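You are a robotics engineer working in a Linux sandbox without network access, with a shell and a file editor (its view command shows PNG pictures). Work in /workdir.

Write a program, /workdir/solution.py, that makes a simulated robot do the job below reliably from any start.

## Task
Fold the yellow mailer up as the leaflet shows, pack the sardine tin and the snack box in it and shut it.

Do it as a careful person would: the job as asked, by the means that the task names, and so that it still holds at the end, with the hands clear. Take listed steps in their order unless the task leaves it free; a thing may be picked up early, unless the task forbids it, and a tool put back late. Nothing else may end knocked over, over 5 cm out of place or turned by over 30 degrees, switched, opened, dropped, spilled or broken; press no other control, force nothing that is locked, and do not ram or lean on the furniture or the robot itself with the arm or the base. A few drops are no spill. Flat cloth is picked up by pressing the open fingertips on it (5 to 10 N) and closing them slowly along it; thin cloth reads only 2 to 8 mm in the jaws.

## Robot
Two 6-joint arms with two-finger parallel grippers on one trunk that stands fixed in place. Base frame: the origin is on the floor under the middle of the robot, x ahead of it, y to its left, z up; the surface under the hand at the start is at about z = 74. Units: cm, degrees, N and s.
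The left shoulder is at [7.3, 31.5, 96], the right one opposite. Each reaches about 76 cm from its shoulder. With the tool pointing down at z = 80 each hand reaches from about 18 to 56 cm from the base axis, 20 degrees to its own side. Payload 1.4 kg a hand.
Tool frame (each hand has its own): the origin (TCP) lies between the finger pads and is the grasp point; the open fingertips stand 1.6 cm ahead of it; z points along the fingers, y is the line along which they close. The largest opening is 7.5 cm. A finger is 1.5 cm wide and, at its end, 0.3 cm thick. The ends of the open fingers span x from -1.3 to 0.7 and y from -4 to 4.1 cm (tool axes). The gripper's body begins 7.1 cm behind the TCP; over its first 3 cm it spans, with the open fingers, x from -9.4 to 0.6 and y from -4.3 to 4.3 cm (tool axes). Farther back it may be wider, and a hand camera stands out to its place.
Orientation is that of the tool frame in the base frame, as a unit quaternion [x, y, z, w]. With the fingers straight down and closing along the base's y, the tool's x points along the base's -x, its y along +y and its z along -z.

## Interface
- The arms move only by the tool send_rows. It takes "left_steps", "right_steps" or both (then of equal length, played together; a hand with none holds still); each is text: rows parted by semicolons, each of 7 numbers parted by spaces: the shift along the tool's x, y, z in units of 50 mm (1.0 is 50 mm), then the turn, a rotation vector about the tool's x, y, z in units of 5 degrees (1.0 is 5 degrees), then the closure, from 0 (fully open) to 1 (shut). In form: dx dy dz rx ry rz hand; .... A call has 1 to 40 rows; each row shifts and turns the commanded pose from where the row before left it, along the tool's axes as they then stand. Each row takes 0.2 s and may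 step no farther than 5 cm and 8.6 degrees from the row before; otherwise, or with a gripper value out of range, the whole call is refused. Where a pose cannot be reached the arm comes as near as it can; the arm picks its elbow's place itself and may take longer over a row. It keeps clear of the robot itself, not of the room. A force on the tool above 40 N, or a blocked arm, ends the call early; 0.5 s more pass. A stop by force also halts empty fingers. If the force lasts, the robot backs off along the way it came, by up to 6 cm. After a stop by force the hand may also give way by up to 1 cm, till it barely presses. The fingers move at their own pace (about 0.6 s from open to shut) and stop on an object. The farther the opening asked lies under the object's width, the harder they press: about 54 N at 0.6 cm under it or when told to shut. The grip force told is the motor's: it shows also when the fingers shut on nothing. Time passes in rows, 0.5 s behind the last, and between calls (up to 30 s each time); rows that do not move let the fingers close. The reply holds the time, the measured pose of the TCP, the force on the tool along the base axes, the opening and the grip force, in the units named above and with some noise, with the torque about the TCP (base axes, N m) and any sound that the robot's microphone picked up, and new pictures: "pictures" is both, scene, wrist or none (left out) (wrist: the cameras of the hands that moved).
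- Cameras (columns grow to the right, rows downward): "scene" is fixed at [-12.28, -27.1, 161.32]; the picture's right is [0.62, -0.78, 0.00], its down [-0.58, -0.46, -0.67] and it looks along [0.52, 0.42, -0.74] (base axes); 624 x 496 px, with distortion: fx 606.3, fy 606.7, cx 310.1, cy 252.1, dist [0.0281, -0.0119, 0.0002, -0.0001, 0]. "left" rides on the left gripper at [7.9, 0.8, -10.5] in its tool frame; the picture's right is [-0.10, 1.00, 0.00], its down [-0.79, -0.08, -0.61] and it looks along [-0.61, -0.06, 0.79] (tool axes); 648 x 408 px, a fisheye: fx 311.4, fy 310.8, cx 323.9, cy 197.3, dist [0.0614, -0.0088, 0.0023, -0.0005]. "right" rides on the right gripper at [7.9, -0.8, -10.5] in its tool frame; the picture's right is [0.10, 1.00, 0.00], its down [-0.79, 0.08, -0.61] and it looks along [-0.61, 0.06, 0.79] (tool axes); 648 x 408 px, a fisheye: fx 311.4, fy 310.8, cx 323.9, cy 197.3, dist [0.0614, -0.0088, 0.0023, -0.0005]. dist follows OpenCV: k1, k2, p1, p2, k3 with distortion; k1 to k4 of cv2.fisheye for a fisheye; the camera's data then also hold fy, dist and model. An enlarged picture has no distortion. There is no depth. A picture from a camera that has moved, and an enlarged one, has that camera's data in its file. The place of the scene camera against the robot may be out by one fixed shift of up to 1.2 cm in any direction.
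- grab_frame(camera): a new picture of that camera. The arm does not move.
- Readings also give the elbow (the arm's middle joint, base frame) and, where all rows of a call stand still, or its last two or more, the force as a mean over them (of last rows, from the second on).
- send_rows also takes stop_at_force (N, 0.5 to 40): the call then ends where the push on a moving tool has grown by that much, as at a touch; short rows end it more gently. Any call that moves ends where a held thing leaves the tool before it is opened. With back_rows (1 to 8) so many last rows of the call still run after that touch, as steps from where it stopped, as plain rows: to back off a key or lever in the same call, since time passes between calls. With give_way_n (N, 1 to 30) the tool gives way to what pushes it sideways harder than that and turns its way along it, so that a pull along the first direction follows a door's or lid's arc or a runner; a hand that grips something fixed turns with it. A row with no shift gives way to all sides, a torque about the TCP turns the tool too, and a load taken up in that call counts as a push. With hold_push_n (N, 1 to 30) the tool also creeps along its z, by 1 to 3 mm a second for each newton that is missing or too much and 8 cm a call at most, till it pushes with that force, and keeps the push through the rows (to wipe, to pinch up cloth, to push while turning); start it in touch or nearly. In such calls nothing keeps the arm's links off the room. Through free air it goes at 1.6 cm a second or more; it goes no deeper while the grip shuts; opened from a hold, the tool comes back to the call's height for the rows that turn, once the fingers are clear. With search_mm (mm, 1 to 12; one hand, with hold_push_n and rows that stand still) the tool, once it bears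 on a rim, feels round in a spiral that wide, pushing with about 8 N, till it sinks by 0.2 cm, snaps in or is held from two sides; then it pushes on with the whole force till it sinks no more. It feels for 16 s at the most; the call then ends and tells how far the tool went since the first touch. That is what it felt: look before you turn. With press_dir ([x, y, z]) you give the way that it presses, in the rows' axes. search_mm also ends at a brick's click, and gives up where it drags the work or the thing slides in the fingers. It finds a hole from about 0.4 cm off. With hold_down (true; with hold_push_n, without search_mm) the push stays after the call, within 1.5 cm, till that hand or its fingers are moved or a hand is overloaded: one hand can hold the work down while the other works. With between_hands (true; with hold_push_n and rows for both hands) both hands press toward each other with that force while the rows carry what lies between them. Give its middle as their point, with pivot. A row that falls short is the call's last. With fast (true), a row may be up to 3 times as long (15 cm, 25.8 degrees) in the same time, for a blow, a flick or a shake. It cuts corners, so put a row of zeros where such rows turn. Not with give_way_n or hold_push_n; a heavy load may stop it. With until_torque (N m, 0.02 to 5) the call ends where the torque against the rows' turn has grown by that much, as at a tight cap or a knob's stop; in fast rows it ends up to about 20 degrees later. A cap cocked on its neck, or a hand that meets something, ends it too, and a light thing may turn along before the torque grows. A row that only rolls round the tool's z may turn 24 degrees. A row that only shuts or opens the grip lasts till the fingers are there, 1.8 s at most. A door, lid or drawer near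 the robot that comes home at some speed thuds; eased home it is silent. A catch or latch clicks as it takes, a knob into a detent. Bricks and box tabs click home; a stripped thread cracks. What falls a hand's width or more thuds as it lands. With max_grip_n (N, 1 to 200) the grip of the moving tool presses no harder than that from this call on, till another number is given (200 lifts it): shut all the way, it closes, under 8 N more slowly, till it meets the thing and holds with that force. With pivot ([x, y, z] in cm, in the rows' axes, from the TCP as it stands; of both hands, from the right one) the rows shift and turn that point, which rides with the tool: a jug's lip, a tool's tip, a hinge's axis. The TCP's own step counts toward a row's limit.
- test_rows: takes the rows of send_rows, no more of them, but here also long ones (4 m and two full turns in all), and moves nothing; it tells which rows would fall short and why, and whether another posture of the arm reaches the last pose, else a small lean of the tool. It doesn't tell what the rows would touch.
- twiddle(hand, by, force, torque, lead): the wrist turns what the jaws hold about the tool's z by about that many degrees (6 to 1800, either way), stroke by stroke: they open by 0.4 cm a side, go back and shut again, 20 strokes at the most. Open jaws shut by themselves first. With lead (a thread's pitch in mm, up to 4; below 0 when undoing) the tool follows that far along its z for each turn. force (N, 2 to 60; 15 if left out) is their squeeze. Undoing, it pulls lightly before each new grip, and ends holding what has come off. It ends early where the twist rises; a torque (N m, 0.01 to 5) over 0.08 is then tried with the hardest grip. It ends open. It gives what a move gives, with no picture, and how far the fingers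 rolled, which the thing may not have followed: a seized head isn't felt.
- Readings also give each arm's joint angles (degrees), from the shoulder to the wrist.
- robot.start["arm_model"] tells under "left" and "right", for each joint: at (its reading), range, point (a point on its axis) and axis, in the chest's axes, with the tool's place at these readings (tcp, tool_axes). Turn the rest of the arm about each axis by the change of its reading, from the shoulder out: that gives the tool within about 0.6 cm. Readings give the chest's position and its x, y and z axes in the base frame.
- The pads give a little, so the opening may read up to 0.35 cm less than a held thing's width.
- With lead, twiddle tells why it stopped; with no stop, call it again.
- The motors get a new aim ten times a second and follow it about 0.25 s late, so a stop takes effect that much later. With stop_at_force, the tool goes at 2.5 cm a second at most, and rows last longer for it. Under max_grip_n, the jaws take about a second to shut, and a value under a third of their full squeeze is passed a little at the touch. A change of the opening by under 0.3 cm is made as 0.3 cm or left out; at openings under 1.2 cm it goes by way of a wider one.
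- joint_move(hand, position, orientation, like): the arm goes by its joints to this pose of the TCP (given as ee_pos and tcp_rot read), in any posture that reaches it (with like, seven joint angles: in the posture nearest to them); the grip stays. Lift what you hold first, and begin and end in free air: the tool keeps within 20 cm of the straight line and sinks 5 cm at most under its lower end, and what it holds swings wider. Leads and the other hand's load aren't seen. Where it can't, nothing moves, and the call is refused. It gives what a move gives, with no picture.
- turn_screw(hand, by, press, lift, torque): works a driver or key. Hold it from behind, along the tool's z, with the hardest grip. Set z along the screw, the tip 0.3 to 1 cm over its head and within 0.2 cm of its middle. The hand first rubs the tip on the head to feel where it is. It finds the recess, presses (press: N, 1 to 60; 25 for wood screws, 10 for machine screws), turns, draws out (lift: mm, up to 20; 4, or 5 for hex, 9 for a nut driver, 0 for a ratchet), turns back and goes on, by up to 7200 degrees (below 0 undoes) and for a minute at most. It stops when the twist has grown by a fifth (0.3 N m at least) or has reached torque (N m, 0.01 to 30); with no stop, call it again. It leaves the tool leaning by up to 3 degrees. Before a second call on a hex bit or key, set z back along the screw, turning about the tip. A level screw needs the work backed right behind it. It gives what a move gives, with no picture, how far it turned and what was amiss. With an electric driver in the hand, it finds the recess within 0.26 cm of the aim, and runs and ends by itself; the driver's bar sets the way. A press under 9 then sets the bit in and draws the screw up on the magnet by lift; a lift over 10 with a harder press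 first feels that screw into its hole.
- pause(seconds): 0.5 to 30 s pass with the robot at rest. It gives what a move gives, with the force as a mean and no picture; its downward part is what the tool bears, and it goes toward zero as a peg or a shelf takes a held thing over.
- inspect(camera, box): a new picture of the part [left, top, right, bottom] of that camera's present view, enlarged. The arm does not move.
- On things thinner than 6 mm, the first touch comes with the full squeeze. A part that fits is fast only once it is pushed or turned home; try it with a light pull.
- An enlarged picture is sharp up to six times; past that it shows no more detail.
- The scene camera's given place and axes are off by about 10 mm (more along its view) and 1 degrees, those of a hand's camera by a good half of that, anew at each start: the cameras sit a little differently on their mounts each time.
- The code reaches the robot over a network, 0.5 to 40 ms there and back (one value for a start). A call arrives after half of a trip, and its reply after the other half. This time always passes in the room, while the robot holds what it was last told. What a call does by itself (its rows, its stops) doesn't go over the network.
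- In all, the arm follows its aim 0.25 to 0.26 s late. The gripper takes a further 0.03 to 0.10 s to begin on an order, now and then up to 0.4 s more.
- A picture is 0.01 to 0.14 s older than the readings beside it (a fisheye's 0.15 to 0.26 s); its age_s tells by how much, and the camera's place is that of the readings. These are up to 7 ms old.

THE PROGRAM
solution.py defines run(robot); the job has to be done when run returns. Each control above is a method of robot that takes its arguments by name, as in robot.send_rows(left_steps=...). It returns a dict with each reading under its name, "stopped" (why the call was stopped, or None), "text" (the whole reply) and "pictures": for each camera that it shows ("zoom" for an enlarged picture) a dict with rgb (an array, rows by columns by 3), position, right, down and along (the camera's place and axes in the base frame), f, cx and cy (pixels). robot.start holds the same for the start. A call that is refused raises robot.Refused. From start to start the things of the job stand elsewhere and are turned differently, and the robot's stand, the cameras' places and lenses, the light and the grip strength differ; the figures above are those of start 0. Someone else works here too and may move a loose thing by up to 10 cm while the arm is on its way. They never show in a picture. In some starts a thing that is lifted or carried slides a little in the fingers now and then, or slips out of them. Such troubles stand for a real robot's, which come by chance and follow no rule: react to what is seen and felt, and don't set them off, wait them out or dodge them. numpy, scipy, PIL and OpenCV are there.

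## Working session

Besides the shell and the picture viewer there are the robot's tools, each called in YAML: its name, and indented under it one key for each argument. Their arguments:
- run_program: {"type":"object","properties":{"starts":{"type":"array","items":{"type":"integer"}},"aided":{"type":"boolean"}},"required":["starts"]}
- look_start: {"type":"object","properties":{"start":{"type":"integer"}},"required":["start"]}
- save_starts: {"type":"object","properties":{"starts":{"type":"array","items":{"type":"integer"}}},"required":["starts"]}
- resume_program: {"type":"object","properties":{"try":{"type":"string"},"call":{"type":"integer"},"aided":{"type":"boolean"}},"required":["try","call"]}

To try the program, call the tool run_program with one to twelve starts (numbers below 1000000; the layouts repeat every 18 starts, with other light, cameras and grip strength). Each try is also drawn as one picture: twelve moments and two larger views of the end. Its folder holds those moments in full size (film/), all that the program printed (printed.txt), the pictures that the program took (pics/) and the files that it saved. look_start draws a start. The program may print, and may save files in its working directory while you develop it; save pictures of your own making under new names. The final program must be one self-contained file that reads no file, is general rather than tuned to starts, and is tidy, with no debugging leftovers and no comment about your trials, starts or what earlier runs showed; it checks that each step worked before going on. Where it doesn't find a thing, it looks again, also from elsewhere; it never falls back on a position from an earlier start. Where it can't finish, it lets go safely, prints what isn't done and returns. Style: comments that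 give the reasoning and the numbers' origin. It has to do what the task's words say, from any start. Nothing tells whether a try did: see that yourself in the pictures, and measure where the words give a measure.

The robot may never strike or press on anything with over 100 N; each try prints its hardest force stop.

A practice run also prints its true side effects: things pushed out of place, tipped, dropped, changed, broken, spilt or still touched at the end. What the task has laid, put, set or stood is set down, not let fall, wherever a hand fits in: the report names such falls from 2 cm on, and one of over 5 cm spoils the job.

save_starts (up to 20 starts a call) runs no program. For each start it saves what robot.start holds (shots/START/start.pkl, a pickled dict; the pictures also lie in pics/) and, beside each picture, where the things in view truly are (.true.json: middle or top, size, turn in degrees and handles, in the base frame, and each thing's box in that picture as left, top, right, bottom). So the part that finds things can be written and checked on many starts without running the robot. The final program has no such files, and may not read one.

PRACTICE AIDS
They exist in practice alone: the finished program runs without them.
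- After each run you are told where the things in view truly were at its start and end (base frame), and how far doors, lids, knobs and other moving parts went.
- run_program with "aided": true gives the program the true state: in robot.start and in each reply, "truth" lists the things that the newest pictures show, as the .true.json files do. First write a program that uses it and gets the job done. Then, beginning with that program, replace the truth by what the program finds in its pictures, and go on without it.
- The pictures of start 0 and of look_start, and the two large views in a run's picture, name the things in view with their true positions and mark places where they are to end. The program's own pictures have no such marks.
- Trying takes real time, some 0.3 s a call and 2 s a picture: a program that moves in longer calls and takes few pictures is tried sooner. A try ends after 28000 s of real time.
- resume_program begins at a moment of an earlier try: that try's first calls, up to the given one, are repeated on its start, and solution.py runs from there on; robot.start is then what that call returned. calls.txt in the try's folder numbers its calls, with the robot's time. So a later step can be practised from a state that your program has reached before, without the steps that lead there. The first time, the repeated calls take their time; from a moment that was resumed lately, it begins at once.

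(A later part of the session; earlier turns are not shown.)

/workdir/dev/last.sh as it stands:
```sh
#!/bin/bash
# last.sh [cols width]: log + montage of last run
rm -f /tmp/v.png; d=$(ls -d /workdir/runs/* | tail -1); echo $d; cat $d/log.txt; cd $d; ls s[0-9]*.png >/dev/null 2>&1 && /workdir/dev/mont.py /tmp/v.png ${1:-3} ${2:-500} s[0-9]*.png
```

```bash
cd /workdir; cat dev/bot.py dev/box.py; sed -n 1,129p dev/core.py; cat dev/l.sh dev/mont.py
```

```text
from box import *
from kin import Kin,chain,grav,SAG
GIVE=np.degrees(1/np.array([80,80,80,10,10,10.]))
FLEX=np.array([0,.09,.08,.83,1.5,.7])
SIDE={'left':1,'right':-1};OTHER={'left':'right','right':'left'}
def angle(A,B): return np.degrees(Rot.from_matrix(A[:3,:3].T@B[:3,:3]).magnitude())
class Way:
    def __init__(s,T,gap=None,force=None,pt=TIP,torque=None): s.T,s.gap,s.force,s.pt,s.torque=T,gap,force,np.array(pt,float),torque
    def on(s,h):
        if h=='left': return s
        m=np.array([1,-1,1]);return Way(S@s.T@S,s.gap,None if s.force is None else m*s.force,m*s.pt,None if s.torque is None else -m*s.torque)
def way(p,R,gap=None,force=None,pt=TIP): return Way(at(p,R,pt),gap,force,pt)
class Rig(Bot):
    def command(s,h,w):
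        T=s.K[h].read(s.M@w.T)
        if w.force is None: return T
        q=ik(h,T)[0];T0,ax=chain(h,q);p=app(T0,w.pt);F=s.M[:3,:3]@w.force
        tau=np.array([a@np.cross(p-o,F)/100 for o,a in ax])
        if w.torque is not None: tau+=np.array([a@s.M[:3,:3]@w.torque for o,a in ax])
        return chain(h,q+(GIVE+FLEX)*tau)[0]@inv(T0)@T
    def where(s,h):
        T=s.meas(h);q=ik(h,T)[0];dq=ik(h,s.cmd[h])[0]-q;dq[:3]=0
        return inv(s.M)@s.K[h].fk(q-dq*FLEX/GIVE,grav(h,q),s.K[h].x)
    def move(s,h,ways,mirror=True,**k): return s.both({h:ways},mirror,**k)
    def both(s,W,mirror=True,**k):
        a={}
        for h,ws in W.items():
            ws=[(w.on(h) if mirror else w) for w in(ws if isinstance(ws,list) else [ws])];s.pt[h]=ws[-1].pt
            a[h]=[s.command(h,w) if w.gap is None else (s.command(h,w),w.gap) for w in ws]
        return s.go(**a,**k)
    def rd(s,h,T): return T
    def place(s,h,ways,tol=.1,mirror=True,**k):
        s.move(h,ways,mirror,still=2,**k);w=ways[-1] if isinstance(ways,list) else ways;v=w.on(h) if mirror else w
        for i in range(2):
            T=s.where(h)
            if np.linalg.norm(app(T,v.pt)-app(v.T,v.pt))<tol and angle(T,v.T)<.8: break
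            C=s.command(h,v);s.cmd[h]=s.meas(h)@pose([0,0,0]);s.go(**{h:C},tag='fix');
    def at(s,h): return mir(s.where(h),h)
    def lift(s,h,d,gap=None,**k):
        T=s.at(h);return s.move(h,[Way(pose([0,0,z])@T,gap) for z in(.3,d)],**k)
    def jaw(s,h,gap,**k): return s.go(**{'g'+h[0]:1-gap/7.5},**k)
from core import *
# name: parent, hinge point, outward direction, outline (flat mailer frame)
def _both(h): return h+[(x,-y) for x,y in h[::-1] if y]
PAN={'floor':(None,(0,0),(1,0),_both([(-6.15,10.32),(6.15,10.32)])),
 'front':('floor',(-6.15,0),(-1,0),_both([(-11.31,0),(-11.45,.55),(-11.85,.95),(-12.4,1.1),(-12.4,10.03),(-6.15,10.03)])),
 'back':('floor',(6.15,0),(1,0),_both([(6.15,10.03),(12.44,10.03)])),
 'lid':('back',(12.44,0),(1,0),_both([(12.44,9.23),(24.36,9.23)])),
 'tuck':('lid',(24.36,0),(1,0),_both([(24.36,8.76),(28.0,8.75),(28.75,8.57),(29.49,8.09),(29.93,7.4),(30.12,6.65)]))}
for s,c in((1,'L'),(-1,'R')):
    for n,p,y,o in(('fe','front',10.,[(-12.19,10),(-11.96,13.25),(-10.6,15.71),(-6.85,15.71),(-6.47,15.35),(-6.47,10)]),
      ('be','back',10.,[(6.47,10),(6.47,15.35),(6.85,15.71),(10.66,15.71),(12.04,13.25),(12.25,10)]),
      ('out','floor',10.32,[(-6.3,10.32),(-6.3,16.63),(6.3,16.63),(6.3,10.32)]),
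      ('top','out'+c,16.63,[(-5.87,16.63),(-5.87,17.31),(5.87,17.31),(5.87,16.63)]),
      ('in','top'+c,17.31,[(-5.87,17.31),(-5.57,23.37),(5.57,23.37),(5.87,17.31)]),
      ('wing','lid',9.21,[(12.7,9.21),(12.9,10.15),(13.29,11.03),(13.99,11.91),(15.04,12.86),(16.49,13.85),(17.8,14.59),(21.88,14.59),(23.74,9.21)])):
        PAN[n+c]=(p,({'fe':-6.15,'be':6.15,'wing':12.44}.get(n,0),s*y),(0,s),[(a,s*b) for a,b in o])
HINGE={n:pose([*h,.15],rv([0,0,np.degrees(np.arctan2(d[1],d[0]))])) for n,(p,h,d,o) in PAN.items()}
def fold(A):
    """flat -> folded transform of each panel"""
    F={}
    for n,(p,*_) in PAN.items(): F[n]=np.eye(4) if p is None else F[p]@HINGE[n]@pose([0,0,0],rv([0,-A.get(n,0),0]))@inv(HINGE[n])
    return F
def handpts(o,d=.45):
    P=[]
    for h in np.arange(0,8.7,d):
        xb=np.interp(h,[0,2.7,4.3,5.4,6.3,8.6],[-.45,-2.6,-4.6,-6.5,-9.3,-9.4]);t=np.interp(h,[0,3,6.5,8.5],[.25,.7,2.4,2.4])
        for x in np.linspace(xb,.7,int((.7-xb)/d)+2):
            for s in(1,-1):
                P+=[(x,s*o/2,1.6-h,s),(x,s*(o/2+t),1.6-h,s)]
    for x in np.arange(-9.4,.7,d*1.5):
        for y in np.arange(-4.3,4.4,d*1.5): P+=[(x,y,1.6-8.6,0),(x,y,1.6-10.3,0)]
    for h in np.arange(10.3,22,1):
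        for a in np.arange(0,6.28,.35): P.append((-4.44+3.1*np.cos(a),3.1*np.sin(a),1.6-h,0))
    for t in np.linspace(0,1,10): P+=[(t*8,y,1.6-11-t*3,2) for y in(-.6,.6)]
    for x in(7,8.4,9.8):
        for y in(-1.6,0,1.6):
            for h in(11.9,13.4,15): P.append((x,y,1.6-h,2))
    return np.array(P)
def pandist(n,Q):
    o=np.array(PAN[n][3],float);a=o;e=np.roll(o,-1,0)-o;d=Q[:,None,:2]-a
    t=np.clip((d*e).sum(2)/((e*e).sum(1)+1e-9),0,1);D=np.linalg.norm(d-t[...,None]*e,axis=2).min(1)
    cr=((a[:,1]>Q[:,None,1])!=(a[:,1]+e[:,1]>Q[:,None,1]))&(d[...,0]<e[:,0]*d[...,1]/np.where(e[:,1]==0,1e-9,e[:,1]))
    D[cr.sum(1)%2==1]=0
    return np.hypot(D,np.maximum(np.abs(Q[:,2]-.15)-.15,0))
def clear(T,o,A,B=np.eye(4),skip=(),lim=1.0):
    """T: tool in the table frame; B: floor in the table frame"""
    H=handpts(o);P=app(T,H[:,:3]);F=fold(A);out={}
    def note(n,d):
        i=d.argmin()
        if d[i]<lim: out[n]=f"{d[i]:.1f}@{'bc+-'[[0,2,1,-1].index(H[i,3])]}h{1.6-H[i,2]:.0f}x{H[i,0]:.0f}"
    note('table',P[:,2])
    for n in PAN:
        Q=app(inv(B@F[n]),P);d=pandist(n,Q)
        if n in skip: d[np.abs(H[:,3])==1]=9
        note(n,d)
    return out
def draw(items,eye=(-50,-40,45),look=(0,0,6),f=620,size=(400,330)):
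    eye=np.array(eye,float);z=np.array(look)-eye;z/=np.linalg.norm(z);x=np.cross(z,[0,0,1]);x/=np.linalg.norm(x)
    c=dict(position=eye,along=z,right=x,down=np.cross(z,x),f=f,cx=size[0]/2,cy=size[1]/2);im=np.full((size[1],size[0],3),235,np.uint8);L=[]
    for it in items:
        if isinstance(it[0],dict):
            F=fold(it[0]);B=it[1] if len(it)>1 else np.eye(4)
            for n in PAN: P=app(B@F[n],[(*p,.15) for p in PAN[n][3]]);L.append((np.linalg.norm(P.mean(0)-eye)+(20 if P[:,2].max()<.5 else 0),P,1))
        else:
            for p in app(it[0],handpts(it[1],.6)[:,:3]): L.append((np.linalg.norm(p-eye),p,0))
    for d,P,k in sorted(L,key=lambda t:-t[0]):
        u=project(c,P).round().astype(np.int32)
        if k: cv2.fillPoly(im,[u],(60,200,240));cv2.polylines(im,[u],True,(0,70,110),1,cv2.LINE_AA)
        else: cv2.circle(im,tuple(map(int,u)),1,(60,60,60),-1)
    return im
def grasp(tip,dirn,cam,pt=TIP):
    """tool with its tip at `tip`, wrist in direction dirn, camera side toward cam"""
    z=-np.array(dirn,float);z/=np.linalg.norm(z);x=np.array(cam,float)-z*(z@cam);x/=np.linalg.norm(x)
    return at(tip,np.c_[x,np.cross(z,x),z],pt)
def body(side,T):
    """least x of the hand and wrist below z=97 (the trunk stands at x<15)"""
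    from kin import chain
    q,m=ik(side,T);_,ax=chain(side,q);P=np.r_[app(T,handpts(4,1.5)[:,:3]),[ax[4][0]-[3.5,0,3.5],ax[3][0]-[3.5,0,3.5]]]
    P=P[(P[:,2]<95)&(np.abs(P[:,1])<34)];return P[:,0].min() if len(P) else 99
sind=lambda a:np.sin(np.radians(a));cosd=lambda a:np.cos(np.radians(a))
import numpy as np, cv2, pickle, os, json
from scipy.spatial.transform import Rotation as Rot
from lib0 import project
TABLE=74.0
def rv(v): return Rot.from_rotvec(np.radians(np.asarray(v,float))).as_matrix()
def pose(p,R=np.eye(3)):
    T=np.eye(4);T[:3,:3]=R;T[:3,3]=p;return T
def flat(x,y,a,z=TABLE): return pose([x,y,z],rv([0,0,a]))
def inv(T): return np.linalg.inv(T)
def app(T,P): return np.asarray(P,float)@T[:3,:3].T+T[:3,3]
DOWN=np.diag([-1.,1,-1])
def ori(yaw,lean=(0,0)):
    """yaw: direction of the finger's sloping back; lean: the hand's top leans toward (x,y) by so many degrees"""
    return rv([-lean[1],lean[0],0])@rv([0,0,yaw])@DOWN
TIP=np.array([0.1,0,1.6])
def at(p,R,pt=TIP): return pose(np.asarray(p,float)-R@np.asarray(pt,float),R)
def ik(side,T):
    R=T[:3,:3];W=T[:3,3]-16.64*R[:,2]-4.44*R[:,0]-[6,30 if side=='left' else -30,96]
    az=np.arctan2(W[1],W[0]);e=np.array([np.cos(az),np.sin(az),0]);n=np.array([-e[1],e[0],0])
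    z=R[:,2];sd=np.arcsin(np.clip(z@n,-1,1));pit=np.arctan2(z@e,z[2])%(2*np.pi)
    r=W@e-2-7.4*np.sin(pit);h=W[2]-7.4*np.cos(pit);d=np.hypot(r,h)
    c=(d*d-26.4**2-25.22**2)/(2*26.4*25.22)
    el=np.arccos(np.clip(c,-1,1));sh=np.arctan2(r,h)-np.arctan2(25.22*np.sin(el),26.4+25.22*np.cos(el))
    x0=e*np.cos(pit)-np.array([0,0,1])*np.sin(pit);y0=np.cross(z,x0)
    ro=np.arctan2(R[:,0]@y0,R[:,0]@x0)
    q=np.degrees([az,sh,el,pit-sh-el,sd,ro]);q[2]+=13.76;q[3]-=13.76
    m=min(88-abs(q[3]),88-abs(q[4]),118-abs(q[5]),175-q[2],118-q[1],q[1]+88,(51.6-d)*10)
    return q,m
class Bot:
    def __init__(s,robot):
        s.r=robot;s.last=robot.start;s.f=open('log.txt','w');s.M=np.eye(4);s.K=None;s.pt={'left':TIP,'right':TIP};s.dq=False;s.n=0;s.truth={};s.rec=[]
        s.cmd={h:s.meas(h) for h in('left','right')}
        s.grip={h:float(np.clip(1-s.last[h+'_opening']/7.5,0,1)) for h in s.cmd}
        s.note(robot.start);s.scene=robot.start['pictures'].get('scene')
    def log(s,*a): print(*a,file=s.f,flush=True)
    def meas(s,h): return pose(s.last[h+'_ee_pos'],Rot.from_quat(s.last[h+'_tcp_rot']).as_matrix())
    def note(s,r):
        s.now={t['name'].replace('yellow mailer ',''):t for t in r.get('truth',[])};s.truth.update(s.now)
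    def angles(s):
        ab=lambda n:''.join(w[0] for w in n.split()).upper() if 'wing' not in n else n[0].upper()+'WING'
        o=' '.join(f"{ab(n)}={t['now']:.0f}" for n,t in sorted(s.now.items()) if 'now' in t and abs(t['now'])>0.7)
        t=s.now.get('yellow mailer')
        return o+(f" M={t['centre']},{t['yaw']+90:.0f},t{t['tilt']}" if t else '')
    def show(s,tag,hands=('left','right')):
        o=''
        for h in hands:
            p=app(s.where(h),s.pt[h]);F=s.M[:3,:3].T@s.last[h+'_force']
            o+=f" {h[0].upper()}({p[0]:.2f},{p[1]:.2f},{p[2]:.2f}) F({F[0]:.0f},{F[1]:.0f},{F[2]:.0f}) o{s.last[h+'_opening']}"
            if s.dq: o+=' dq'+str((ik(h,s.cmd[h])[0]-ik(h,s.meas(h))[0]).round(1))
        x=[l for l in s.last['text'].split('\n') if not l.startswith(('time','left_','right_','chest','left joints','right joints','stops so far','stopped in'))]
        s.log(f"#{s.n} {tag} t{s.last['time']:.0f}{o} | {s.angles()}",s.last['stopped'] or '',*x)
    def call(s,name,**k):
        r=getattr(s.r,name)(**k);s.n+=1;s.note(r)
        if 'left_ee_pos' in r: s.last=r
        return r
    def go(s,left=None,right=None,step=3.0,turn=7.0,tag='',gl=None,gr=None,still=0,**kw):
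        """left/right: pose, (pose, opening) or a list of these in the frame s.M; equal lengths played together"""
        W={h:(w if isinstance(w,list) else [w]) for h,w in(('left',left),('right',right)) if w is not None}
        W={h:[(s.rd(h,x[0]),1-x[1]/7.5) if isinstance(x,tuple) else (s.rd(h,x),None) for x in w] for h,w in W.items()}
        for h,g in(('left',gl),('right',gr)):
            if g is not None: s.grip[h]=g;W.setdefault(h,[(s.cmd[h],None)])
        N=max(len(w) for w in W.values());rows={h:[] for h in W};cur={h:s.cmd[h] for h in W}
        for i in range(N):
            tg={h:w[min(i,len(w)-1)] for h,w in W.items()}
            d={h:(tg[h][0][:3,3]-cur[h][:3,3],Rot.from_matrix(cur[h][:3,:3].T@tg[h][0][:3,:3]).as_rotvec(degrees=True)) for h in W}
            n=max(1,*[int(np.ceil(max(np.linalg.norm(a)/step,np.linalg.norm(b)/turn)-1e-6)) for a,b in d.values()])
            for h in W:
                q,m=ik(h,tg[h][0])
                if m<0.5: raise Exception(f'LIMIT {h} {tag} {q.round()} {m:.0f}')
                R=cur[h][:3,:3];g0=s.grip[h];g1=g0 if tg[h][1] is None else float(np.clip(tg[h][1],0,1))
                for k in range(n):
                    rows[h].append(' '.join(f'{v:.5f}' for v in[*(R.T@d[h][0]/n/5),*(d[h][1]/n/5),g0+(g1-g0)*(k+1)/n]));R=R@rv(d[h][1]/n)
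                cur[h]=tg[h][0];s.grip[h]=g1
        for h in W: rows[h]+=[f'0 0 0 0 0 0 {s.grip[h]:.5f}']*still
        n=len(next(iter(rows.values())))
        for i in range(0,n,40):
            k=dict(kw)
            if i+40<n: k.pop('pictures',None)
            r=s.call('send_rows',**{h+'_steps':';'.join(v[i:i+40]) for h,v in rows.items()},**k)
            bad=r['stopped'] or 'hand out of reach' in r['text']
            if bad: break
        for h in W: s.cmd[h]=s.meas(h) if bad else cur[h]
        if not bad:
            for h in W: s.rec.append((h,tag,s.cmd[h],s.meas(h),s.last[h+'_force'],s.last[h+'_moment']))
            pickle.dump(s.rec,open('rec.pkl','wb'))
        s.show(tag,tuple(W));return r
    def settle(s,h,T,o=None,tag='',**kw):
        s.go(**{h:T if o is None else (T,o)},tag=tag,**kw)
        D=inv(s.where(h))@T
        if np.linalg.norm(app(D,TIP)-TIP)>.1 or np.degrees(Rot.from_matrix(D[:3,:3]).magnitude())>.7: s.cmd[h]=s.meas(h);s.go(**{h:T},tag='fix')
    def box(s):
        t=s.truth['yellow mailer'];s.M=flat(*t['centre'][:2],t['yaw']+90)
    def rd(s,h,T): return s.K[h].read(s.M@T) if s.K else s.M@T
    def test(s,left=None,right=None):
        k={}
        for h,T in(('left',left),('right',right)):
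            if T is None: continue
            T=s.K[h].read(s.M@T) if s.K else s.M@T;D=inv(s.cmd[h])@T
            k[h+'_steps']=' '.join(f'{v:.4f}' for v in[*D[:3,3]/5,*Rot.from_matrix(D[:3,:3]).as_rotvec(degrees=True)/5,s.grip[h]])
        try: return s.r.test_rows(**k)
        except s.r.Refused as e: return {'text':'REFUSED '+str(e)}
    def jm(s,h,T,tag='jm'):
        T=s.K[h].read(s.M@T) if s.K else s.M@T
        s.call('joint_move',hand=h,position=list(T[:3,3]),orientation=list(Rot.from_matrix(T[:3,:3]).as_quat()));s.cmd[h]=T;s.show(tag,(h,))
    def here(s,h): return inv(s.M)@(s.K[h].true(s.cmd[h]) if s.K else s.cmd[h])
    def where(s,h): return inv(s.M)@(s.K[h].true(s.meas(h)) if s.K else s.meas(h))
    def loadcal(s,n):
        from kin import Kin
        s.K={}
        for h,(X,x) in pickle.load(open(f'/workdir/dev/cal_{n}.pkl','rb')).items(): s.K[h]=Kin(h,X);s.K[h].x=x
    def save(s,name): pickle.dump((s.cmd,s.grip,s.M,s.n,s.scene),open(f'/workdir/dev/st_{name}.pkl','wb'));s.log('SAVED',name,s.n)
    def load(s,name): s.cmd,s.grip,s.M,s.n,s.scene=pickle.load(open(f'/workdir/dev/st_{name}.pkl','rb'))
    def up(s,h,d): return pose([0,0,d])@s.here(h)
    def snap(s,name,c=(0,0,3),half=22):
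        p=s.scene
        u=project(p,app(s.M,c));k=half*p['f']/np.linalg.norm(app(s.M,c)-p['position'])
        box=[max(0,u[0]-k),max(0,u[1]-k*.8),min(624,u[0]+k),min(496,u[1]+k*.8)]
        r=s.call('inspect',camera='scene',box=[int(b) for b in box]);cv2.imwrite(f's{s.n:03d}_{name}.png',r['pictures']['zoom']['rgb'][:,:,::-1]);return r
    def zoom(s,h,name,box):
        r=s.call('inspect',camera=h,box=box);cv2.imwrite(f's{s.n:03d}_{name}.png',r['pictures']['zoom']['rgb'][:,:,::-1]);return r
    def cam(s,h,name):
        r=s.call('grab_frame',camera=h);p=r['pictures'][h];cv2.imwrite(f's{s.n:03d}_{name}.png',p['rgb'][:,:,::-1])
        pickle.dump((p,s.meas(h) if h!='scene' else None,{k:v for k,v in s.last.items() if k!='pictures'}),open(f's{s.n:03d}_{name}.pkl','wb'));return p
def truepose(robot):
    P=np.load('/workdir/dev/true_pose.npy');t=[t for t in robot.start['truth'] if t['name']=='yellow mailer'][0]
    i=np.argmin(np.linalg.norm(P[:,:2]-t['centre'][:2],axis=1));return flat(P[i,0],P[i,1],np.degrees(P[i,2]))

S=np.diag([1.,-1,1,1])
def mir(T,h): return T if h=='left' else S@T@S
#!/bin/bash
/workdir/dev/last.sh ${1:-2} ${2:-600} | grep -v ' fix ' | sed -E 's/ (LBE|LFE|LIW|LOW|LWT|RFE|RBE|RIW|ROW|RWT|FW|BW)=(88|89|90|91|92)//g' | cut -c1-${3:-230}
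#!/usr/bin/env python3
import sys,cv2,numpy as np,os
# mont.py out cols width files...
out,cols,w=sys.argv[1],int(sys.argv[2]),int(sys.argv[3])
ims=[]
for f in sys.argv[4:]:
    im=cv2.imread(f); s=w/im.shape[1]
    im=cv2.resize(im,None,fx=s,fy=s,interpolation=cv2.INTER_AREA if s<1 else cv2.INTER_CUBIC)
    cv2.putText(im,os.path.basename(f)[:-4],(4,14),0,0.45,(255,0,255),1)
    ims.append(im)
rows=[]
for i in range(0,len(ims),cols):
    r=ims[i:i+cols]; h=max(x.shape[0] for x in r)
    row=np.zeros((h,w*cols,3),np.uint8)
    for j,x in enumerate(r): row[:x.shape[0],j*w:j*w+min(w,x.shape[1])]=x[:,:w]
    rows.append(row)
cv2.imwrite(out,np.vstack(rows))
```

```bash
cd /workdir; ls runs | tr '\n' ' '; ls runs/033_start15; ls runs/038_start15
```

```text
002_start0 003_start9 004_start15 005_start15 006_start15 007_start1 007_start15 008_start9 009_start2 010_start17 011_start9 012_start1 012_start15 013_start1 014_start15 015_start15 016_start15 017_start15 018_start15 019_start15 020_start15 021_start15 022_start15 023_start15 024_start15 025_start15 026_start15 027_start15 028_start15 029_start15 030_start15 031_start15 032_start15 033_start15 034_start15 035_start15 036_start15 037_start15 038_start15 039_start15 040_start15 041_start15 042_start15 043_start15 044_start15 045_start15 046_start15 047_start15 048_start15 049_start15 050_start15 051_start15 052_start15 053_start15 054_start15 055_start15 056_start15 057_start15 058_start15 059_start15 060_start15 061_start15 062_start15 062_start2 062_start9 calls.txt
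film
film.png
log.txt
pics
printed.txt
rec.pkl
s023_tilt.png
s035_tilt.png
s047_tilt.png
solution.py
calls.txt
film
film.png
log.txt
pics
printed.txt
rec.pkl
s096_147.png
s109_end.png
solution.py
```

```bash
cd /workdir; cut -c1-200 runs/033_start15/log.txt | head -60; echo; cut -c1-220 runs/036_start15/log.txt | head -40
```

```text
#13 up t20 L(-1.85,3.06,2.40) F(1,-2,-1) o7.5 |  M=[38.7, -0.6, 74.2],12,t0 
#14 over t21 L(-5.44,2.88,1.09) F(-0,-1,-0) o7.5 |  M=[38.7, -0.6, 74.2],12,t0 
#15 fix t22 L(-5.44,2.88,0.99) F(2,-0,1) o7.5 |  M=[38.7, -0.6, 74.2],12,t0 
#16 fix t22 L(-5.36,3.14,1.02) F(-2,4,1) o7.5 |  M=[38.7, -0.6, 74.2],12,t0 
#17 press t25 L(-5.23,3.50,0.22) F(0,-0,27) o7.5 |  M=[38.7, -0.6, 74.2],12,t0 
#18 close t30 L(-4.97,3.56,0.22) F(0,-1,26) o6.82 |  M=[38.6, -0.6, 74.2],12,t0 
x -5.305669750322728
#19 t5 t31 L(-5.37,3.44,0.20) F(-1,-0,25) o6.79 | FW=8 M=[38.6, -0.6, 74.1],12,t0 
#20 t10 t32 L(-5.50,3.47,0.19) F(-4,0,24) o6.76 | FW=13 M=[38.6, -0.6, 74.1],12,t0 
#21 t20 t33 L(-5.75,3.46,0.26) F(-2,1,23) o6.7 | FW=24 M=[38.6, -0.6, 74.1],12,t0 
#22 t28 t34 L(-5.88,3.42,0.32) F(-3,0,21) o6.51 | FW=32 M=[38.6, -0.6, 74.1],12,t0 
#25 back t41 L(-5.74,3.12,0.38) F(0,-2,11) o7.5 | FW=14 M=[38.6, -0.6, 74.2],12,t0 
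#26 ease t42 L(-5.39,3.20,0.66) F(-0,2,-0) o7.5 | FW=14 M=[38.6, -0.6, 74.2],12,t0 
#27 over t43 L(-5.35,3.01,1.07) F(3,-5,-3) o7.5 | FW=14 M=[38.6, -0.6, 74.1],12,t0 
#28 press t47 L(-5.82,3.47,-0.18) F(1,-1,25) o7.5 | FW=14 M=[38.6, -0.6, 74.2],12,t0 
#29 close t52 L(-5.65,3.43,-0.11) F(0,-2,24) o6.23 | FW=14 M=[38.5, -0.6, 74.2],12,t0 
x -6.282991930255465
#30 t10 t53 L(-6.37,3.51,-0.04) F(-2,1,24) o6.2 | FW=25 M=[38.5, -0.6, 74.2],12,t0 
#31 t20 t54 L(-6.48,3.45,0.09) F(-1,-1,24) o5.83 | FW=34 M=[38.5, -0.5, 74.2],12,t0 
#32 t30 t56 L(-6.52,3.29,0.31) F(-2,-4,21) o5.77 | FW=44 M=[38.5, -0.5, 74.1],12,t0 
#33 t40 t57 L(-6.52,3.31,0.43) F(-4,2,18) o5.74 | FW=54 M=[38.5, -0.5, 74.1],12,t0 
#34 t48 t58 L(-6.45,3.29,0.52) F(-3,1,16) o5.74 | FW=63 M=[38.5, -0.5, 74.1],12,t0 
#37 back t65 L(-6.39,3.35,0.40) F(2,-1,10) o7.47 | FW=30 M=[38.5, -0.5, 74.2],12,t0 
#38 ease t66 L(-6.17,3.34,0.54) F(-2,4,1) o7.47 | FW=30 M=[38.5, -0.5, 74.2],12,t0 
#39 over t67 L(-5.33,3.15,0.91) F(1,-1,-2) o7.47 | FW=30 M=[38.5, -0.5, 74.2],12,t0 
#40 fix t67 L(-5.32,2.94,1.12) F(1,-1,0) o7.47 | FW=30 M=[38.5, -0.5, 74.2],12,t0 
#41 fix t68 L(-5.47,2.96,1.17) F(1,-0,-0) o7.47 | FW=30 M=[38.5, -0.5, 74.2],12,t0 
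#42 press t71 L(-5.83,3.49,-0.14) F(1,-1,25) o7.47 | FW=30 M=[38.5, -0.5, 74.2],12,t0 
#43 close t77 L(-4.82,3.38,0.12) F(3,-1,24) o4.28 | FW=46 M=[38.2, -0.5, 74.2],12,t0 
x -6.42703630490442
#44 t20 t78 L(-6.04,3.45,0.03) F(-2,-0,24) o3.19 | FW=78 M=[38.2, -0.5, 74.1],12,t0 
#45 t40 t80 L(-5.71,3.41,-0.21) F(-2,2,15) o1.95 | FW=107 M=[38.2, -0.5, 74.1],12,t0 
#46 t48 t81 L(-5.81,3.36,-0.22) F(-4,2,15) o1.98 | FW=114 M=[38.2, -0.5, 74.1],12,t0 
#49 back t88 L(-6.26,3.25,0.36) F(1,-2,11) o7.5 | FW=65 M=[38.3, -0.5, 74.2],12,t0 
#50 ease t88 L(-6.26,3.36,0.54) F(2,-3,1) o7.5 | FW=65 M=[38.3, -0.5, 74.2],12,t0 
SAVED b 50

#51 up t90 L(-9.95,2.99,2.73) F(0,-0,-1) o7.5 | FW=65 M=[38.3, -0.5, 74.2],12,t0 
#52 over t91 L(-6.55,5.11,2.56) F(-0,-1,-1) o7.5 | FW=65 M=[38.3, -0.5, 74.2],12,t0 
#53 fix t92 L(-6.45,4.82,2.75) F(1,-1,3) o7.5 | FW=65 M=[38.3, -0.5, 74.2],12,t0 
#54 fix t93 L(-6.63,5.00,2.51) F(-2,3,1) o7.5 | FW=65 M=[38.3, -0.5, 74.2],12,t0 
#55 close t94 L(-6.45,4.83,2.67) F(1,-1,2) o0.22 | FW=79 M=[38.6, -0.6, 74.2],12,t0 
#56 lift t95 L(-6.30,4.95,3.15) F(-1,0,-3) o0.22 | BW=1 FW=83 M=[38.6, -0.7, 74.4],12,t2 
#57 carry t96 L(-6.29,4.93,3.29) F(-1,-1,0) o0.22 | BW=2 FW=82 M=[38.5, -2.1, 74.5],-5,t2 
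#58 down t97 L(-6.06,4.80,2.71) F(-2,0,1) o0.22 | FW=87 M=[38.6, -2.3, 74.2],-5,t0 
#59 fix t98 L(-6.14,4.79,2.71) F(-1,0,1) o0.22 | FW=88 M=[38.6, -2.3, 74.2],-5,t0 
#60 fix t98 L(-6.13,4.87,2.68) F(1,-1,1) o0.22 | FW=88 M=[38.6, -2.2, 74.2],-5,t0 
#61 near t101 R(9.69,-16.07,13.99) F(-3,-0,0) o0.0 | FW=88 M=[38.6, -2.2, 74.2],-5,t0 
#62 over t103 R(9.84,-6.62,1.32) F(-1,-0,1) o0.0 | FW=88 M=[38.6, -2.2, 74.1],-5,t0 
#63 fix t104 R(9.78,-6.47,1.29) F(4,2,-0) o0.0 | FW=88 M=[38.6, -2.2, 74.1],-5,t0 
#64 fix t104 R(9.69,-6.35,1.20) F(2,-0,1) o0.0 | FW=88 M=[38.6, -2.2, 74.2],-5,t0 
#65 press t107 R(9.20,-6.75,0.20) F(-0,-1,20) o0.0 | FW=88 M=[38.6, -2.2, 74.2],-5,t0 
#66 p12 t108 L(-5.77,4.85,4.69) F(-2,1,-2) o0.22 | BW=9 FW=81 ROW=2 M=[38.7, -2.2, 75.1],-5,t9 
#67 p25 t109 L(-5.08,4.89,7.02) F(-5,-0,-3) o0.22 | BW=20 FW=71 ROW=2 M=[39.0, -2.3, 76.3],-5,t20 
#68 p40 t110 L(-3.42,4.98,9.68) F(-2,-1,-3) o0.22 | BW=34 FW=63 ROW=2 M=[39.7, -2.3, 77.7],-6,t34 
#69 p55 t111 L(-1.29,5.05,11.65) F(-9,0,-3) o0.22 | BW=46 FW=60 ROW=2 M=[40.6, -2.3, 78.7],-6,t46 
#70 p70 t112 L(1.69,5.10,13.27) F(-12,3,-2) o0.22 | BW=60 FW=57 ROW=2 M=[41.9, -2.4, 79.6],-7,t61 
#73 back t122 L(-3.48,5.10,9.61) F(5,-2,-1) o0.22 | BW=34 FW=61 ROW=2 M=[39.8, -2.2, 77.6],-6,t34 
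#74 off t125 R(6.86,-19.87,11.62) F(3,2,0) o0.0 | BW=33 FW=62 ROW=1 M=[39.8, -2.1, 77.6],-6,t33 
#75 flat t127 L(-6.19,4.99,2.68) F(-1,2,4) o0.22 | BW=28 FW=88 ROW=1 M=[38.6, -2.0, 74.2],-5,t0 
#76 flat t128 L(-6.16,5.00,2.69) F(1,1,2) o0.22 | BW=28 FW=88 ROW=1 M=[38.6, -2.0, 74.2],-5,t0 
#77 fix t128 L(-6.24,4.94,2.68) F(0,1,4) o0.22 | BW=28 FW=88 ROW=1 M=[38.6, -2.0, 74.1],-5,t0 
#78 fix t129 L(-6.24,4.95,2.67) F(-1,1,4) o0.22 | BW=28 FW=88 ROW=1 M=[38.6, -2.0, 74.1],-5,t0 
SAVED d 78
#80 near t133 R(14.78,-19.96,10.50) F(0,0,-1) o0.0 | BW=28 FW=88 M=[38.6, -2.0, 74.1],-5,t0 
#81 l0 t134 R(17.88,-17.50,4.04) F(-3,-0,0) o0.0 | BW=28 FW=88 M=[38.6, -2.0, 74.1],-5,t0 
#82 fix t135 R(18.23,-17.56,3.66) F(-8,2,2) o0.0 | BW=28 FW=88 M=[38.6, -2.0, 74.1],-5,t0 
#83 fix t136 R(18.38,-17.47,3.80) F(1,-2,1) o0.0 | BW=28 FW=88 M=[38.6, -2.0, 74.1],-5,t0 
#84 l1 t137 R(18.13,-12.33,3.52) F(-6,-0,1) o0.0 | BW=28 FW=88 M=[38.6, -2.0, 74.1],-5,t0 
#86 l50 t138 L(-6.23,4.94,2.66) F(-0,2,4) o0.22 R(15.62,-12.52,8.05) F(3,-1,-3) o0.0 | BW=39 FW=92 LOW=1 RWING=6 M=[38.6, -2.0, 74.7],-5,t5 
#87 l75 t140 L(-6.24,4.93,2.67) F(-1,2,5) o0.22 R(11.72,-12.69,11.58) F(7,-1,-2) o0.0 | BW=51 FW=98 LOW=2 L=3 RWING=10 M=[38.5, -2.0, 75.2],-5,t10 
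#88 l100 t141 L(-6.71,4.95,2.64) F(0,2,6) o0.22 R(6.56,-12.24,12.50) F(1,-2,0) o0.0 | BW=63 FW=97 LOW=2 L=5 RWING=20 M=[38.2, -2.1, 75.9],-6,t16 
#89 l115 t142 L(-6.90,4.81,2.49) F(1,-1,3) o0.22 R(2.15,-10.95,11.19) F(3,-0,0) o0.0 | BW=22 FW=70 RWING=8 M=[38.7, -2.2, 74.2],-5,t0 
#90 l128 t144 L(-7.39,4.96,2.33) F(1,-0,2) o0.22 R(-0.02,-10.06,8.87) F(-3,0,-0) o0.0 | BW=22 FW=62 M=[38.6, -2.0, 74.2],-5,t0 
#92 open t144 L(-7.69,5.24,1.87) F(1,1,1) o3.01 | BW=22 FW=62 M=[38.6, -2.0, 74.2],-5,t0 
#93 out t146 L(-10.19,14.06,9.28) F(-3,-1,-2) o3.01 | BW=22 FW=62 RWING=8 M=[38.6, -2.0, 74.2],-5,t0 
#94 l138 t147 R(-0.57,-8.95,6.73) F(-3,-0,1) o0.0 | BW=22 FW=62 RWING=8 M=[38.6, -2.0, 74.2],-5,t0 
```

```bash
cd /workdir; cut -c1-220 runs/038_start15/log.txt | head -40; echo;  cut -c1-200 runs/042_start15/log.txt | head -12; echo; sed -n 12,30p runs/033_start15/calls.txt | cut -c1-250
```

```text
#79 carry t131 L(-6.72,4.85,2.71) F(-5,-1,2) o0.22 | BW=26 FW=89 M=[40.3, 1.8, 74.2],-16,t0 
#80 down t132 L(-6.20,4.88,2.62) F(-2,-1,3) o0.22 | BW=26 FW=101 M=[40.4, 1.8, 74.1],-15,t0 
#81 fix t133 L(-6.13,4.90,2.59) F(-2,-1,3) o0.22 | BW=26 FW=101 M=[40.4, 1.8, 74.2],-15,t0 
#82 fix t134 L(-6.02,4.92,2.58) F(-1,0,4) o0.22 | BW=26 FW=101 M=[40.5, 1.9, 74.1],-15,t0 
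#83 near t137 R(16.42,-19.90,11.86) F(1,-1,1) o0.0 | BW=26 FW=101 M=[40.5, 1.9, 74.1],-15,t0 
#84 l0 t139 R(20.01,-17.62,5.48) F(-2,-1,1) o0.0 | BW=26 FW=101 L=-1 M=[40.6, 1.9, 74.1],-15,t0 
#85 fix t140 R(20.57,-17.41,5.69) F(-8,1,4) o0.0 | BW=26 FW=101 L=-1 M=[40.6, 1.9, 74.1],-15,t0 
#86 fix t140 R(20.45,-17.47,5.60) F(6,-3,-3) o0.0 | BW=26 FW=101 L=-1 M=[40.6, 1.9, 74.1],-15,t0 
#87 l1 t142 R(20.38,-10.58,5.59) F(-4,-1,2) o0.0 | BW=28 FW=101 RWING=1 M=[40.6, 1.9, 74.1],-15,t0 
#88 l50 t143 L(-5.79,4.95,2.56) F(-4,-1,3) o0.22 R(17.22,-10.00,9.89) F(5,0,-4) o0.0 | BW=45 FW=106 L=3 RWING=4 M=[40.6, 1.9, 74.2],-15,t0 
#89 l75 t145 L(-5.78,4.97,2.57) F(-2,-1,2) o0.22 R(11.64,-9.01,13.40) F(2,-1,-3) o0.0 | BW=64 FW=108 L=7 RWING=7 M=[40.6, 1.9, 74.3],-15,t2 
#90 l100 t146 L(-6.48,5.03,2.67) F(0,0,5) o0.22 R(5.76,-8.17,13.37) F(6,-0,-2) o0.0 | BW=84 FW=97 LOW=1 L=8 RWING=6 M=[40.5, 2.0, 74.7],-15,t5 
#91 l115 t148 L(-7.21,4.89,2.55) F(-5,3,13) o0.22 R(2.74,-7.51,11.72) F(1,-0,-0) o0.0 | BW=102 FW=80 LOW=1 L=6 RWING=1 M=[40.5, 2.0, 74.6],-15,t4 
#92 l128 t149 L(-7.11,4.67,2.33) F(-2,3,5) o0.22 R(0.64,-7.23,9.64) F(-2,-2,-0) o0.0 | BW=121 FW=62 LOW=1 L=5 RWING=1 M=[41.1, 1.6, 74.4],-16,t2 
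#93 l138 t150 L(-7.36,4.67,2.13) F(0,1,4) o0.22 R(0.22,-6.92,7.72) F(-2,-2,1) o0.0 | BW=130 FW=51 L=5 RWING=1 M=[41.2, 1.5, 74.4],-16,t3 
#94 l147 t151 L(-7.52,4.61,2.02) F(-0,1,3) o0.22 R(0.57,-6.60,6.35) F(1,-2,3) o0.0 | BW=135 FW=45 L=5 RWING=1 M=[41.1, 1.6, 74.1],-16,t0 
#95 push t152 R(0.25,-6.62,5.75) F(1,-1,5) o0.0 | BW=138 FW=45 L=8 RBE=-4 RWING=1 M=[41.1, 1.6, 74.1],-16,t0 
#97 held t167 R(0.01,-6.63,5.46) F(3,1,5) o0.0 | BW=142 FW=45 L=7 RBE=-12 RWING=1 M=[41.1, 1.6, 74.1],-16,t0 
#98 held t183 R(-0.03,-6.62,5.42) F(2,-0,5) o0.0 | BW=142 FW=45 L=6 RBE=-13 RWING=1 M=[41.1, 1.6, 74.1],-16,t0 
#99 held t198 R(-0.02,-6.63,5.39) F(3,-0,5) o0.0 | BW=142 FW=45 L=6 RBE=-14 RWING=1 M=[41.1, 1.6, 74.1],-16,t0 
SAVED e 99
#100 l138 t200 L(-7.25,4.66,2.19) F(-2,1,2) o0.22 R(-0.28,-7.10,7.15) F(-0,-1,-1) o0.0 | BW=136 FW=48 L=4 RBE=-5 RWING=1 M=[41.2, 1.5, 74.2],-16,t0 
#101 l128 t200 L(-6.48,4.59,2.46) F(-1,-0,1) o0.22 R(-0.02,-7.41,9.19) F(3,3,0) o0.0 | BW=129 FW=57 L=4 RBE=-1 RWING=1 M=[41.6, 1.2, 74.2],-16,t0 
#102 l115 t201 L(-6.11,4.60,2.61) F(-4,1,4) o0.22 R(1.78,-7.47,11.50) F(3,2,-1) o0.0 | BW=115 FW=70 L=3 RBE=-1 RWING=1 M=[41.5, 1.2, 74.2],-16,t0 
#103 l100 t203 L(-5.57,4.63,2.71) F(-4,-1,3) o0.22 R(4.60,-8.05,13.07) F(-1,-1,3) o0.0 | BW=102 FW=84 LBE=-1 L=2 RBE=-1 RWING=1 M=[41.5, 1.2, 74.1],-16,t0 
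#104 l75 t204 L(-5.31,4.59,2.73) F(-2,-1,3) o0.22 R(10.69,-8.69,13.62) F(-2,0,0) o0.0 | BW=83 FW=88 LBE=-1 L=1 RBE=-1 RWING=1 M=[41.6, 1.2, 74.2],-16,t0 
#105 off t205 R(11.77,-19.88,12.76) F(-4,2,1) o0.0 | BW=83 FW=88 LBE=-1 L=1 RBE=-1 RWING=1 M=[41.6, 1.3, 74.1],-16,t0 
#106 hold t206 L(-5.32,4.60,2.74) F(-3,-0,4) o0.22 | BW=83 FW=88 LBE=-1 L=1 RBE=-1 RWING=1 M=[41.6, 1.3, 74.1],-16,t0 
#107 fix t207 L(-5.37,4.69,2.74) F(2,-1,3) o0.22 | BW=83 FW=88 LBE=-1 L=1 RBE=-1 RWING=1 M=[41.6, 1.3, 74.1],-16,t0 
#108 fix t208 L(-5.75,4.87,2.73) F(5,-1,0) o0.22 | BW=82 FW=89 LBE=-1 L=1 RBE=-1 RWING=1 M=[41.4, 1.5, 74.1],-15,t0 
SAVED f 108
#110 rest t238 L(-5.76,4.90,2.71) F(2,-1,2) o0.22 | BW=82 FW=89 LBE=-1 L=1 RBE=-1 RWING=1 M=[41.4, 1.6, 74.1],-15,t0 
#111 rest t269 L(-5.79,4.93,2.72) F(1,-1,3) o0.22 | BW=82 FW=89 LBE=-1 L=1 RBE=-1 RWING=1 M=[41.4, 1.6, 74.1],-15,t0 
#112 rest t300 L(-5.80,4.94,2.72) F(1,-1,3) o0.22 | BW=82 FW=89 LBE=-1 L=1 RBE=-1 RWING=1 M=[41.4, 1.6, 74.1],-15,t0 

#142 behind t254 R(9.57,-8.52,3.68) F(-3,1,1) o0.0 | BW=73 FW=90 RBE=90 RFE=88 RWING=1 M=[39.4, 0.2, 74.1],1,t0 
#143 push7.2 t256 R(6.68,-8.53,3.39) F(3,-0,-1) o0.0 | BW=92 FW=90 RBE=90 RFE=88 RWING=1 M=[39.3, 0.1, 74.2],1,t0 
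#144 push6.6 t257 R(6.49,-8.54,3.42) F(5,-0,-2) o0.0 | BW=92 FW=90 RBE=90 RFE=88 RWING=1 M=[39.2, 0.1, 74.2],0,t0 
#145 push6.1 t259 R(6.16,-8.58,3.55) F(3,-0,-0) o0.0 | BW=92 FW=90 RBE=90 RFE=88 RWING=1 M=[39.0, -0.1, 74.2],-1,t0 
#146 held t264 R(6.16,-8.56,3.55) F(3,-1,-1) o0.0 | BW=92 FW=90 RBE=90 RFE=88 RWING=1 M=[39.0, -0.1, 74.2],-1,t0 
#147 off t267 R(9.07,-17.89,3.82) F(-3,3,2) o0.0 | BW=84 FW=90 LBE=-1 RBE=90 RFE=88 RWING=1 M=[39.1, -0.1, 74.1],-1,t0 
#148 near t269 R(-1.57,-27.94,7.91) F(1,0,1) o0.0 | BW=84 FW=90 LBE=-1 RFE=88 M=[39.1, -0.1, 74.2],0,t0 
#149 heel t270 L(-6.19,5.18,3.84) F(0,-2,6) o0.22 | BW=83 FW=89 LBE=-1 LOW=2 LWT=5 RFE=88 M=[39.2, 0.1, 75.9],0,t7 
#150 low t272 R(-1.39,-27.09,1.36) F(0,-0,1) o0.0 | BW=83 FW=89 LBE=-1 LOW=2 LWT=5 RFE=88 M=[39.2, 0.1, 75.9],0,t7 
#151 fix t273 R(-1.42,-26.91,1.18) F(-0,-0,1) o0.0 | BW=83 FW=89 LBE=-1 LOW=2 LWT=5 RFE=88 M=[39.2, 0.1, 75.9],0,t7 
#152 fix t273 R(-1.54,-27.09,1.08) F(-1,1,0) o0.0 | BW=83 FW=89 LBE=-1 LOW=2 LWT=5 RFE=88 M=[39.2, 0.1, 75.9],0,t7 
#153 under t274 R(-1.70,-21.35,1.02) F(1,-1,-2) o0.0 | BW=83 FW=89 LBE=-1 LOW=2 LWT=5 RBE=90 RFE=88 M=[39.2, 0.1, 75.9],0,t7 

12 17.9 s inspect
13 19.5 s send_rows
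14 21.0 s send_rows
15 21.7 s send_rows
16 22.4 s send_rows
17 24.9 s send_rows
18 30.4 s send_rows
19 31.4 s send_rows
20 32.1 s send_rows
21 33.0 s send_rows
22 34.4 s send_rows
23 34.4 s inspect
24 39.0 s pause
25 40.9 s send_rows
26 41.8 s send_rows
27 43.3 s send_rows
28 46.6 s send_rows
29 52.2 s send_rows
30 53.1 s send_rows
```

```bash
cd /workdir; f(){ grep -v ' fix ' runs/$1_start15/log.txt | sed -E 's/ (LBE|LFE|LIW|LOW|LWT|RFE|RBE|RIW|ROW|RWT|FW|BW)=(88|89|90|91|92)//g' | cut -c1-$2; }; f 046 170 | head -42; echo; f 048 170; 
```

```text
#180 above t317 R(2.42,-9.81,8.85) F(-1,-1,0) o3.04 | LWT=1 RIW=86 RWING=1 RWT=93 M=[40.0, -0.1, 74.2],1,t0 
#181 down t319 R(2.48,-9.75,1.79) F(-0,1,0) o3.04 | LBE=-1 LWT=1 RIW=86 RWING=1 RWT=93 M=[39.9, -0.1, 74.2],1,t0 
#184 grip t322 R(2.38,-10.01,1.70) F(-0,-1,0) o0.84 | LBE=-1 LWT=1 RWING=1 RWT=93 M=[39.9, -0.2, 74.2],1,t0 
#185 release t323 L(-7.06,5.73,1.92) F(1,0,2) o3.01 | LBE=-1 LWT=1 RWING=1 M=[39.9, -0.2, 74.2],1,t0 
#186 out t325 L(-7.06,11.72,7.83) F(1,-0,-1) o3.01 | LWT=1 RWING=1 M=[39.9, -0.1, 74.2],1,t0 
#187 away t327 L(-2.63,24.34,13.15) F(3,2,-1) o0.0 | LWT=1 RWING=1 M=[39.9, -0.1, 74.2],1,t0 
#188 near t329 L(8.05,22.71,6.81) F(-7,-3,2) o0.0 | LBE=-1 LWT=1 RWING=1 M=[39.9, -0.1, 74.2],1,t0 
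#189 b0 t330 L(8.28,19.34,1.87) F(1,2,5) o0.0 | LBE=-1 LWT=1 RWING=1 M=[39.9, -0.1, 74.2],1,t0 
#192 bear t338 L(3.66,6.04,0.60) F(-3,4,5) o0.0 | LBE=146 RWING=1 RWT=93 M=[40.1, -0.7, 74.2],1,t0 
#193 back t340 L(-1.74,13.50,2.22) F(-0,-1,-1) o0.0 | LBE=81 RWING=1 M=[40.1, -0.5, 74.2],1,t0 
#194 over t344 L(-9.30,18.64,5.04) F(4,-0,-2) o0.0 | RWING=1 M=[40.1, -0.4, 74.2],1,t0 
#195 f0 t345 L(-9.45,17.56,2.44) F(0,1,1) o0.0 | RWING=1 M=[40.1, -0.4, 74.2],1,t0 
#198 fear t352 L(-3.34,6.17,3.29) F(2,0,0) o0.0 | LBE=81 LFE=151 RWING=1 M=[40.2, -0.5, 74.2],0,t0 
#199 back t355 L(-0.74,21.91,10.24) F(-3,-1,1) o0.0 | RWING=1 M=[40.1, -0.4, 74.2],1,t0 
#201 near t358 L(1.29,27.98,8.31) F(0,1,1) o0.0 | RWING=1 M=[40.1, -0.4, 74.2],1,t0 
#202 heel t360 R(2.57,-10.48,1.68) F(1,1,-0) o0.84 | RWING=1 M=[39.9, -0.4, 75.9],1,t10 
#203 low t361 L(1.39,26.97,1.60) F(0,1,0) o0.0 | RWING=1 M=[39.9, -0.4, 75.9],1,t10 
#206 under t363 L(0.65,21.48,1.00) F(2,1,-2) o0.0 | LBE=81 RWING=1 M=[39.9, -0.4, 75.9],1,t10 
#207 s20 t365 L(0.82,21.38,1.75) F(0,2,-2) o0.0 R(2.39,-10.05,1.75) F(-1,-3,1) o0.84 | LBE=81 LIW=4 LOW=9 LWT=5 RWING=1 M=[39.9, -0.3, 74.3],1,t0 
#208 s40/0 t366 L(1.42,19.60,5.87) F(2,2,-3) o0.0 | LBE=81 LFE=84 LIW=8 LOW=24 LWT=9 RWING=1 M=[40.1, -0.5, 74.3],0,t0 
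#209 s65/0 t368 L(1.96,15.87,9.03) F(1,2,-5) o0.0 | LBE=85 LFE=86 LIW=7 LOW=52 LWT=8 RWING=1 M=[40.2, -0.6, 74.3],0,t0 
#210 s90/0 t369 L(2.45,10.97,10.65) F(0,2,2) o2.98 | LIW=6 LOW=82 LWT=6 RWING=1 M=[40.2, -0.6, 74.2],0,t0 
#211 s90/30 t370 L(2.82,9.00,10.80) F(-0,3,-2) o6.01 | LIW=8 LWT=10 RWING=1 M=[40.2, -0.7, 74.2],0,t0 
#212 s90/60 t371 L(3.45,7.08,10.06) F(-0,2,2) o6.6 | LIW=13 LWT=32 RWING=1 M=[40.2, -0.7, 74.2],0,t0 
#213 s90/85 t372 L(3.46,5.68,8.88) F(-3,3,4) o6.63 | LIW=13 LWT=54 RWING=1 M=[40.2, -0.7, 74.2],0,t0 
#214 s90/105 t373 L(3.37,5.05,7.46) F(-3,3,3) o6.01 | LIW=12 LWT=75 M=[40.2, -0.7, 74.2],0,t0 
#215 s90/130 t374 L(3.29,5.32,5.51) F(-2,1,3) o4.84 | LIW=13 LWT=99 M=[40.2, -0.7, 74.2],0,t0 
#216 s90/150 t375 L(3.58,6.14,4.01) F(0,-2,2) o3.78 | LIW=40 LWT=98 M=[40.2, -0.7, 74.2],0,t0 
#217 low t376 L(3.61,8.29,2.60) F(-1,1,4) o3.04 | LIW=56 LWT=98 M=[40.2, -0.7, 74.2],0,t0 
#218 close t378 L(3.75,8.51,2.60) F(-1,2,5) o1.71 | LWT=78 RWT=93 M=[40.2, -0.9, 74.2],-1,t0 
#219 ease t380 L(3.84,9.28,2.67) F(-0,1,0) o1.15 | LIW=109 LWT=70 M=[40.3, -0.8, 74.2],0,t0  left hand out of reach, approached as far as the arm can: row 1 (row 1: the a
#220 press5 t383 L(-3.41,9.23,7.48) F(-2,3,17) o1.18 | LIW=110 LWT=69 M=[40.2, -0.7, 74.2],0,t0 
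#221 press18 t387 L(-3.53,9.25,6.92) F(-5,5,32) o1.21 | LIW=110 LWT=69 M=[40.2, -0.7, 74.2],0,t0 
#222 up t389 L(3.79,8.99,2.66) F(-0,2,3) o1.18 | LIW=109 LWT=69 M=[40.2, -0.7, 74.2],0,t0 
SAVED j 222

#218 ease t380 L(2.48,9.58,1.67) F(-1,-0,4) o0.9 | BW=87 LIW=109 LWT=71 RWING=1 M=[40.7, -0.8, 74.4],0,t1 
12.3
#219 press5 t382 L(-3.94,9.74,7.39) F(-2,1,13) o0.9 | BW=87 LIW=105 LWT=75 RWING=1 M=[40.7, -0.8, 74.4],0,t1 
12.4
#220 press12 t385 L(-3.86,9.63,7.26) F(-3,2,20) o0.9 | LIW=99 LWT=81 RWING=1 M=[40.6, -0.8, 74.3],0,t1  heard: click, click
12.4
#221 press20 t388 L(-4.01,9.70,6.95) F(-2,0,26) o0.9 | LIW=94 LWT=87 RWING=1 M=[40.6, -0.8, 74.3],0,t1 
13.0
#222 press28 t390 L(-4.09,9.70,6.53) F(0,-1,30) o0.93 | RWING=1 M=[40.6, -0.8, 74.3],0,t1 
12.9
#223 up t392 L(2.51,9.91,1.61) F(-0,0,2) o0.9 | RWING=1 M=[40.4, -0.5, 74.3],0,t1 
#224 off t394 L(0.19,9.98,9.07) F(2,1,-3) o3.01 | RWING=1 M=[40.4, -0.5, 74.3],0,t1 
SAVED j 224
```

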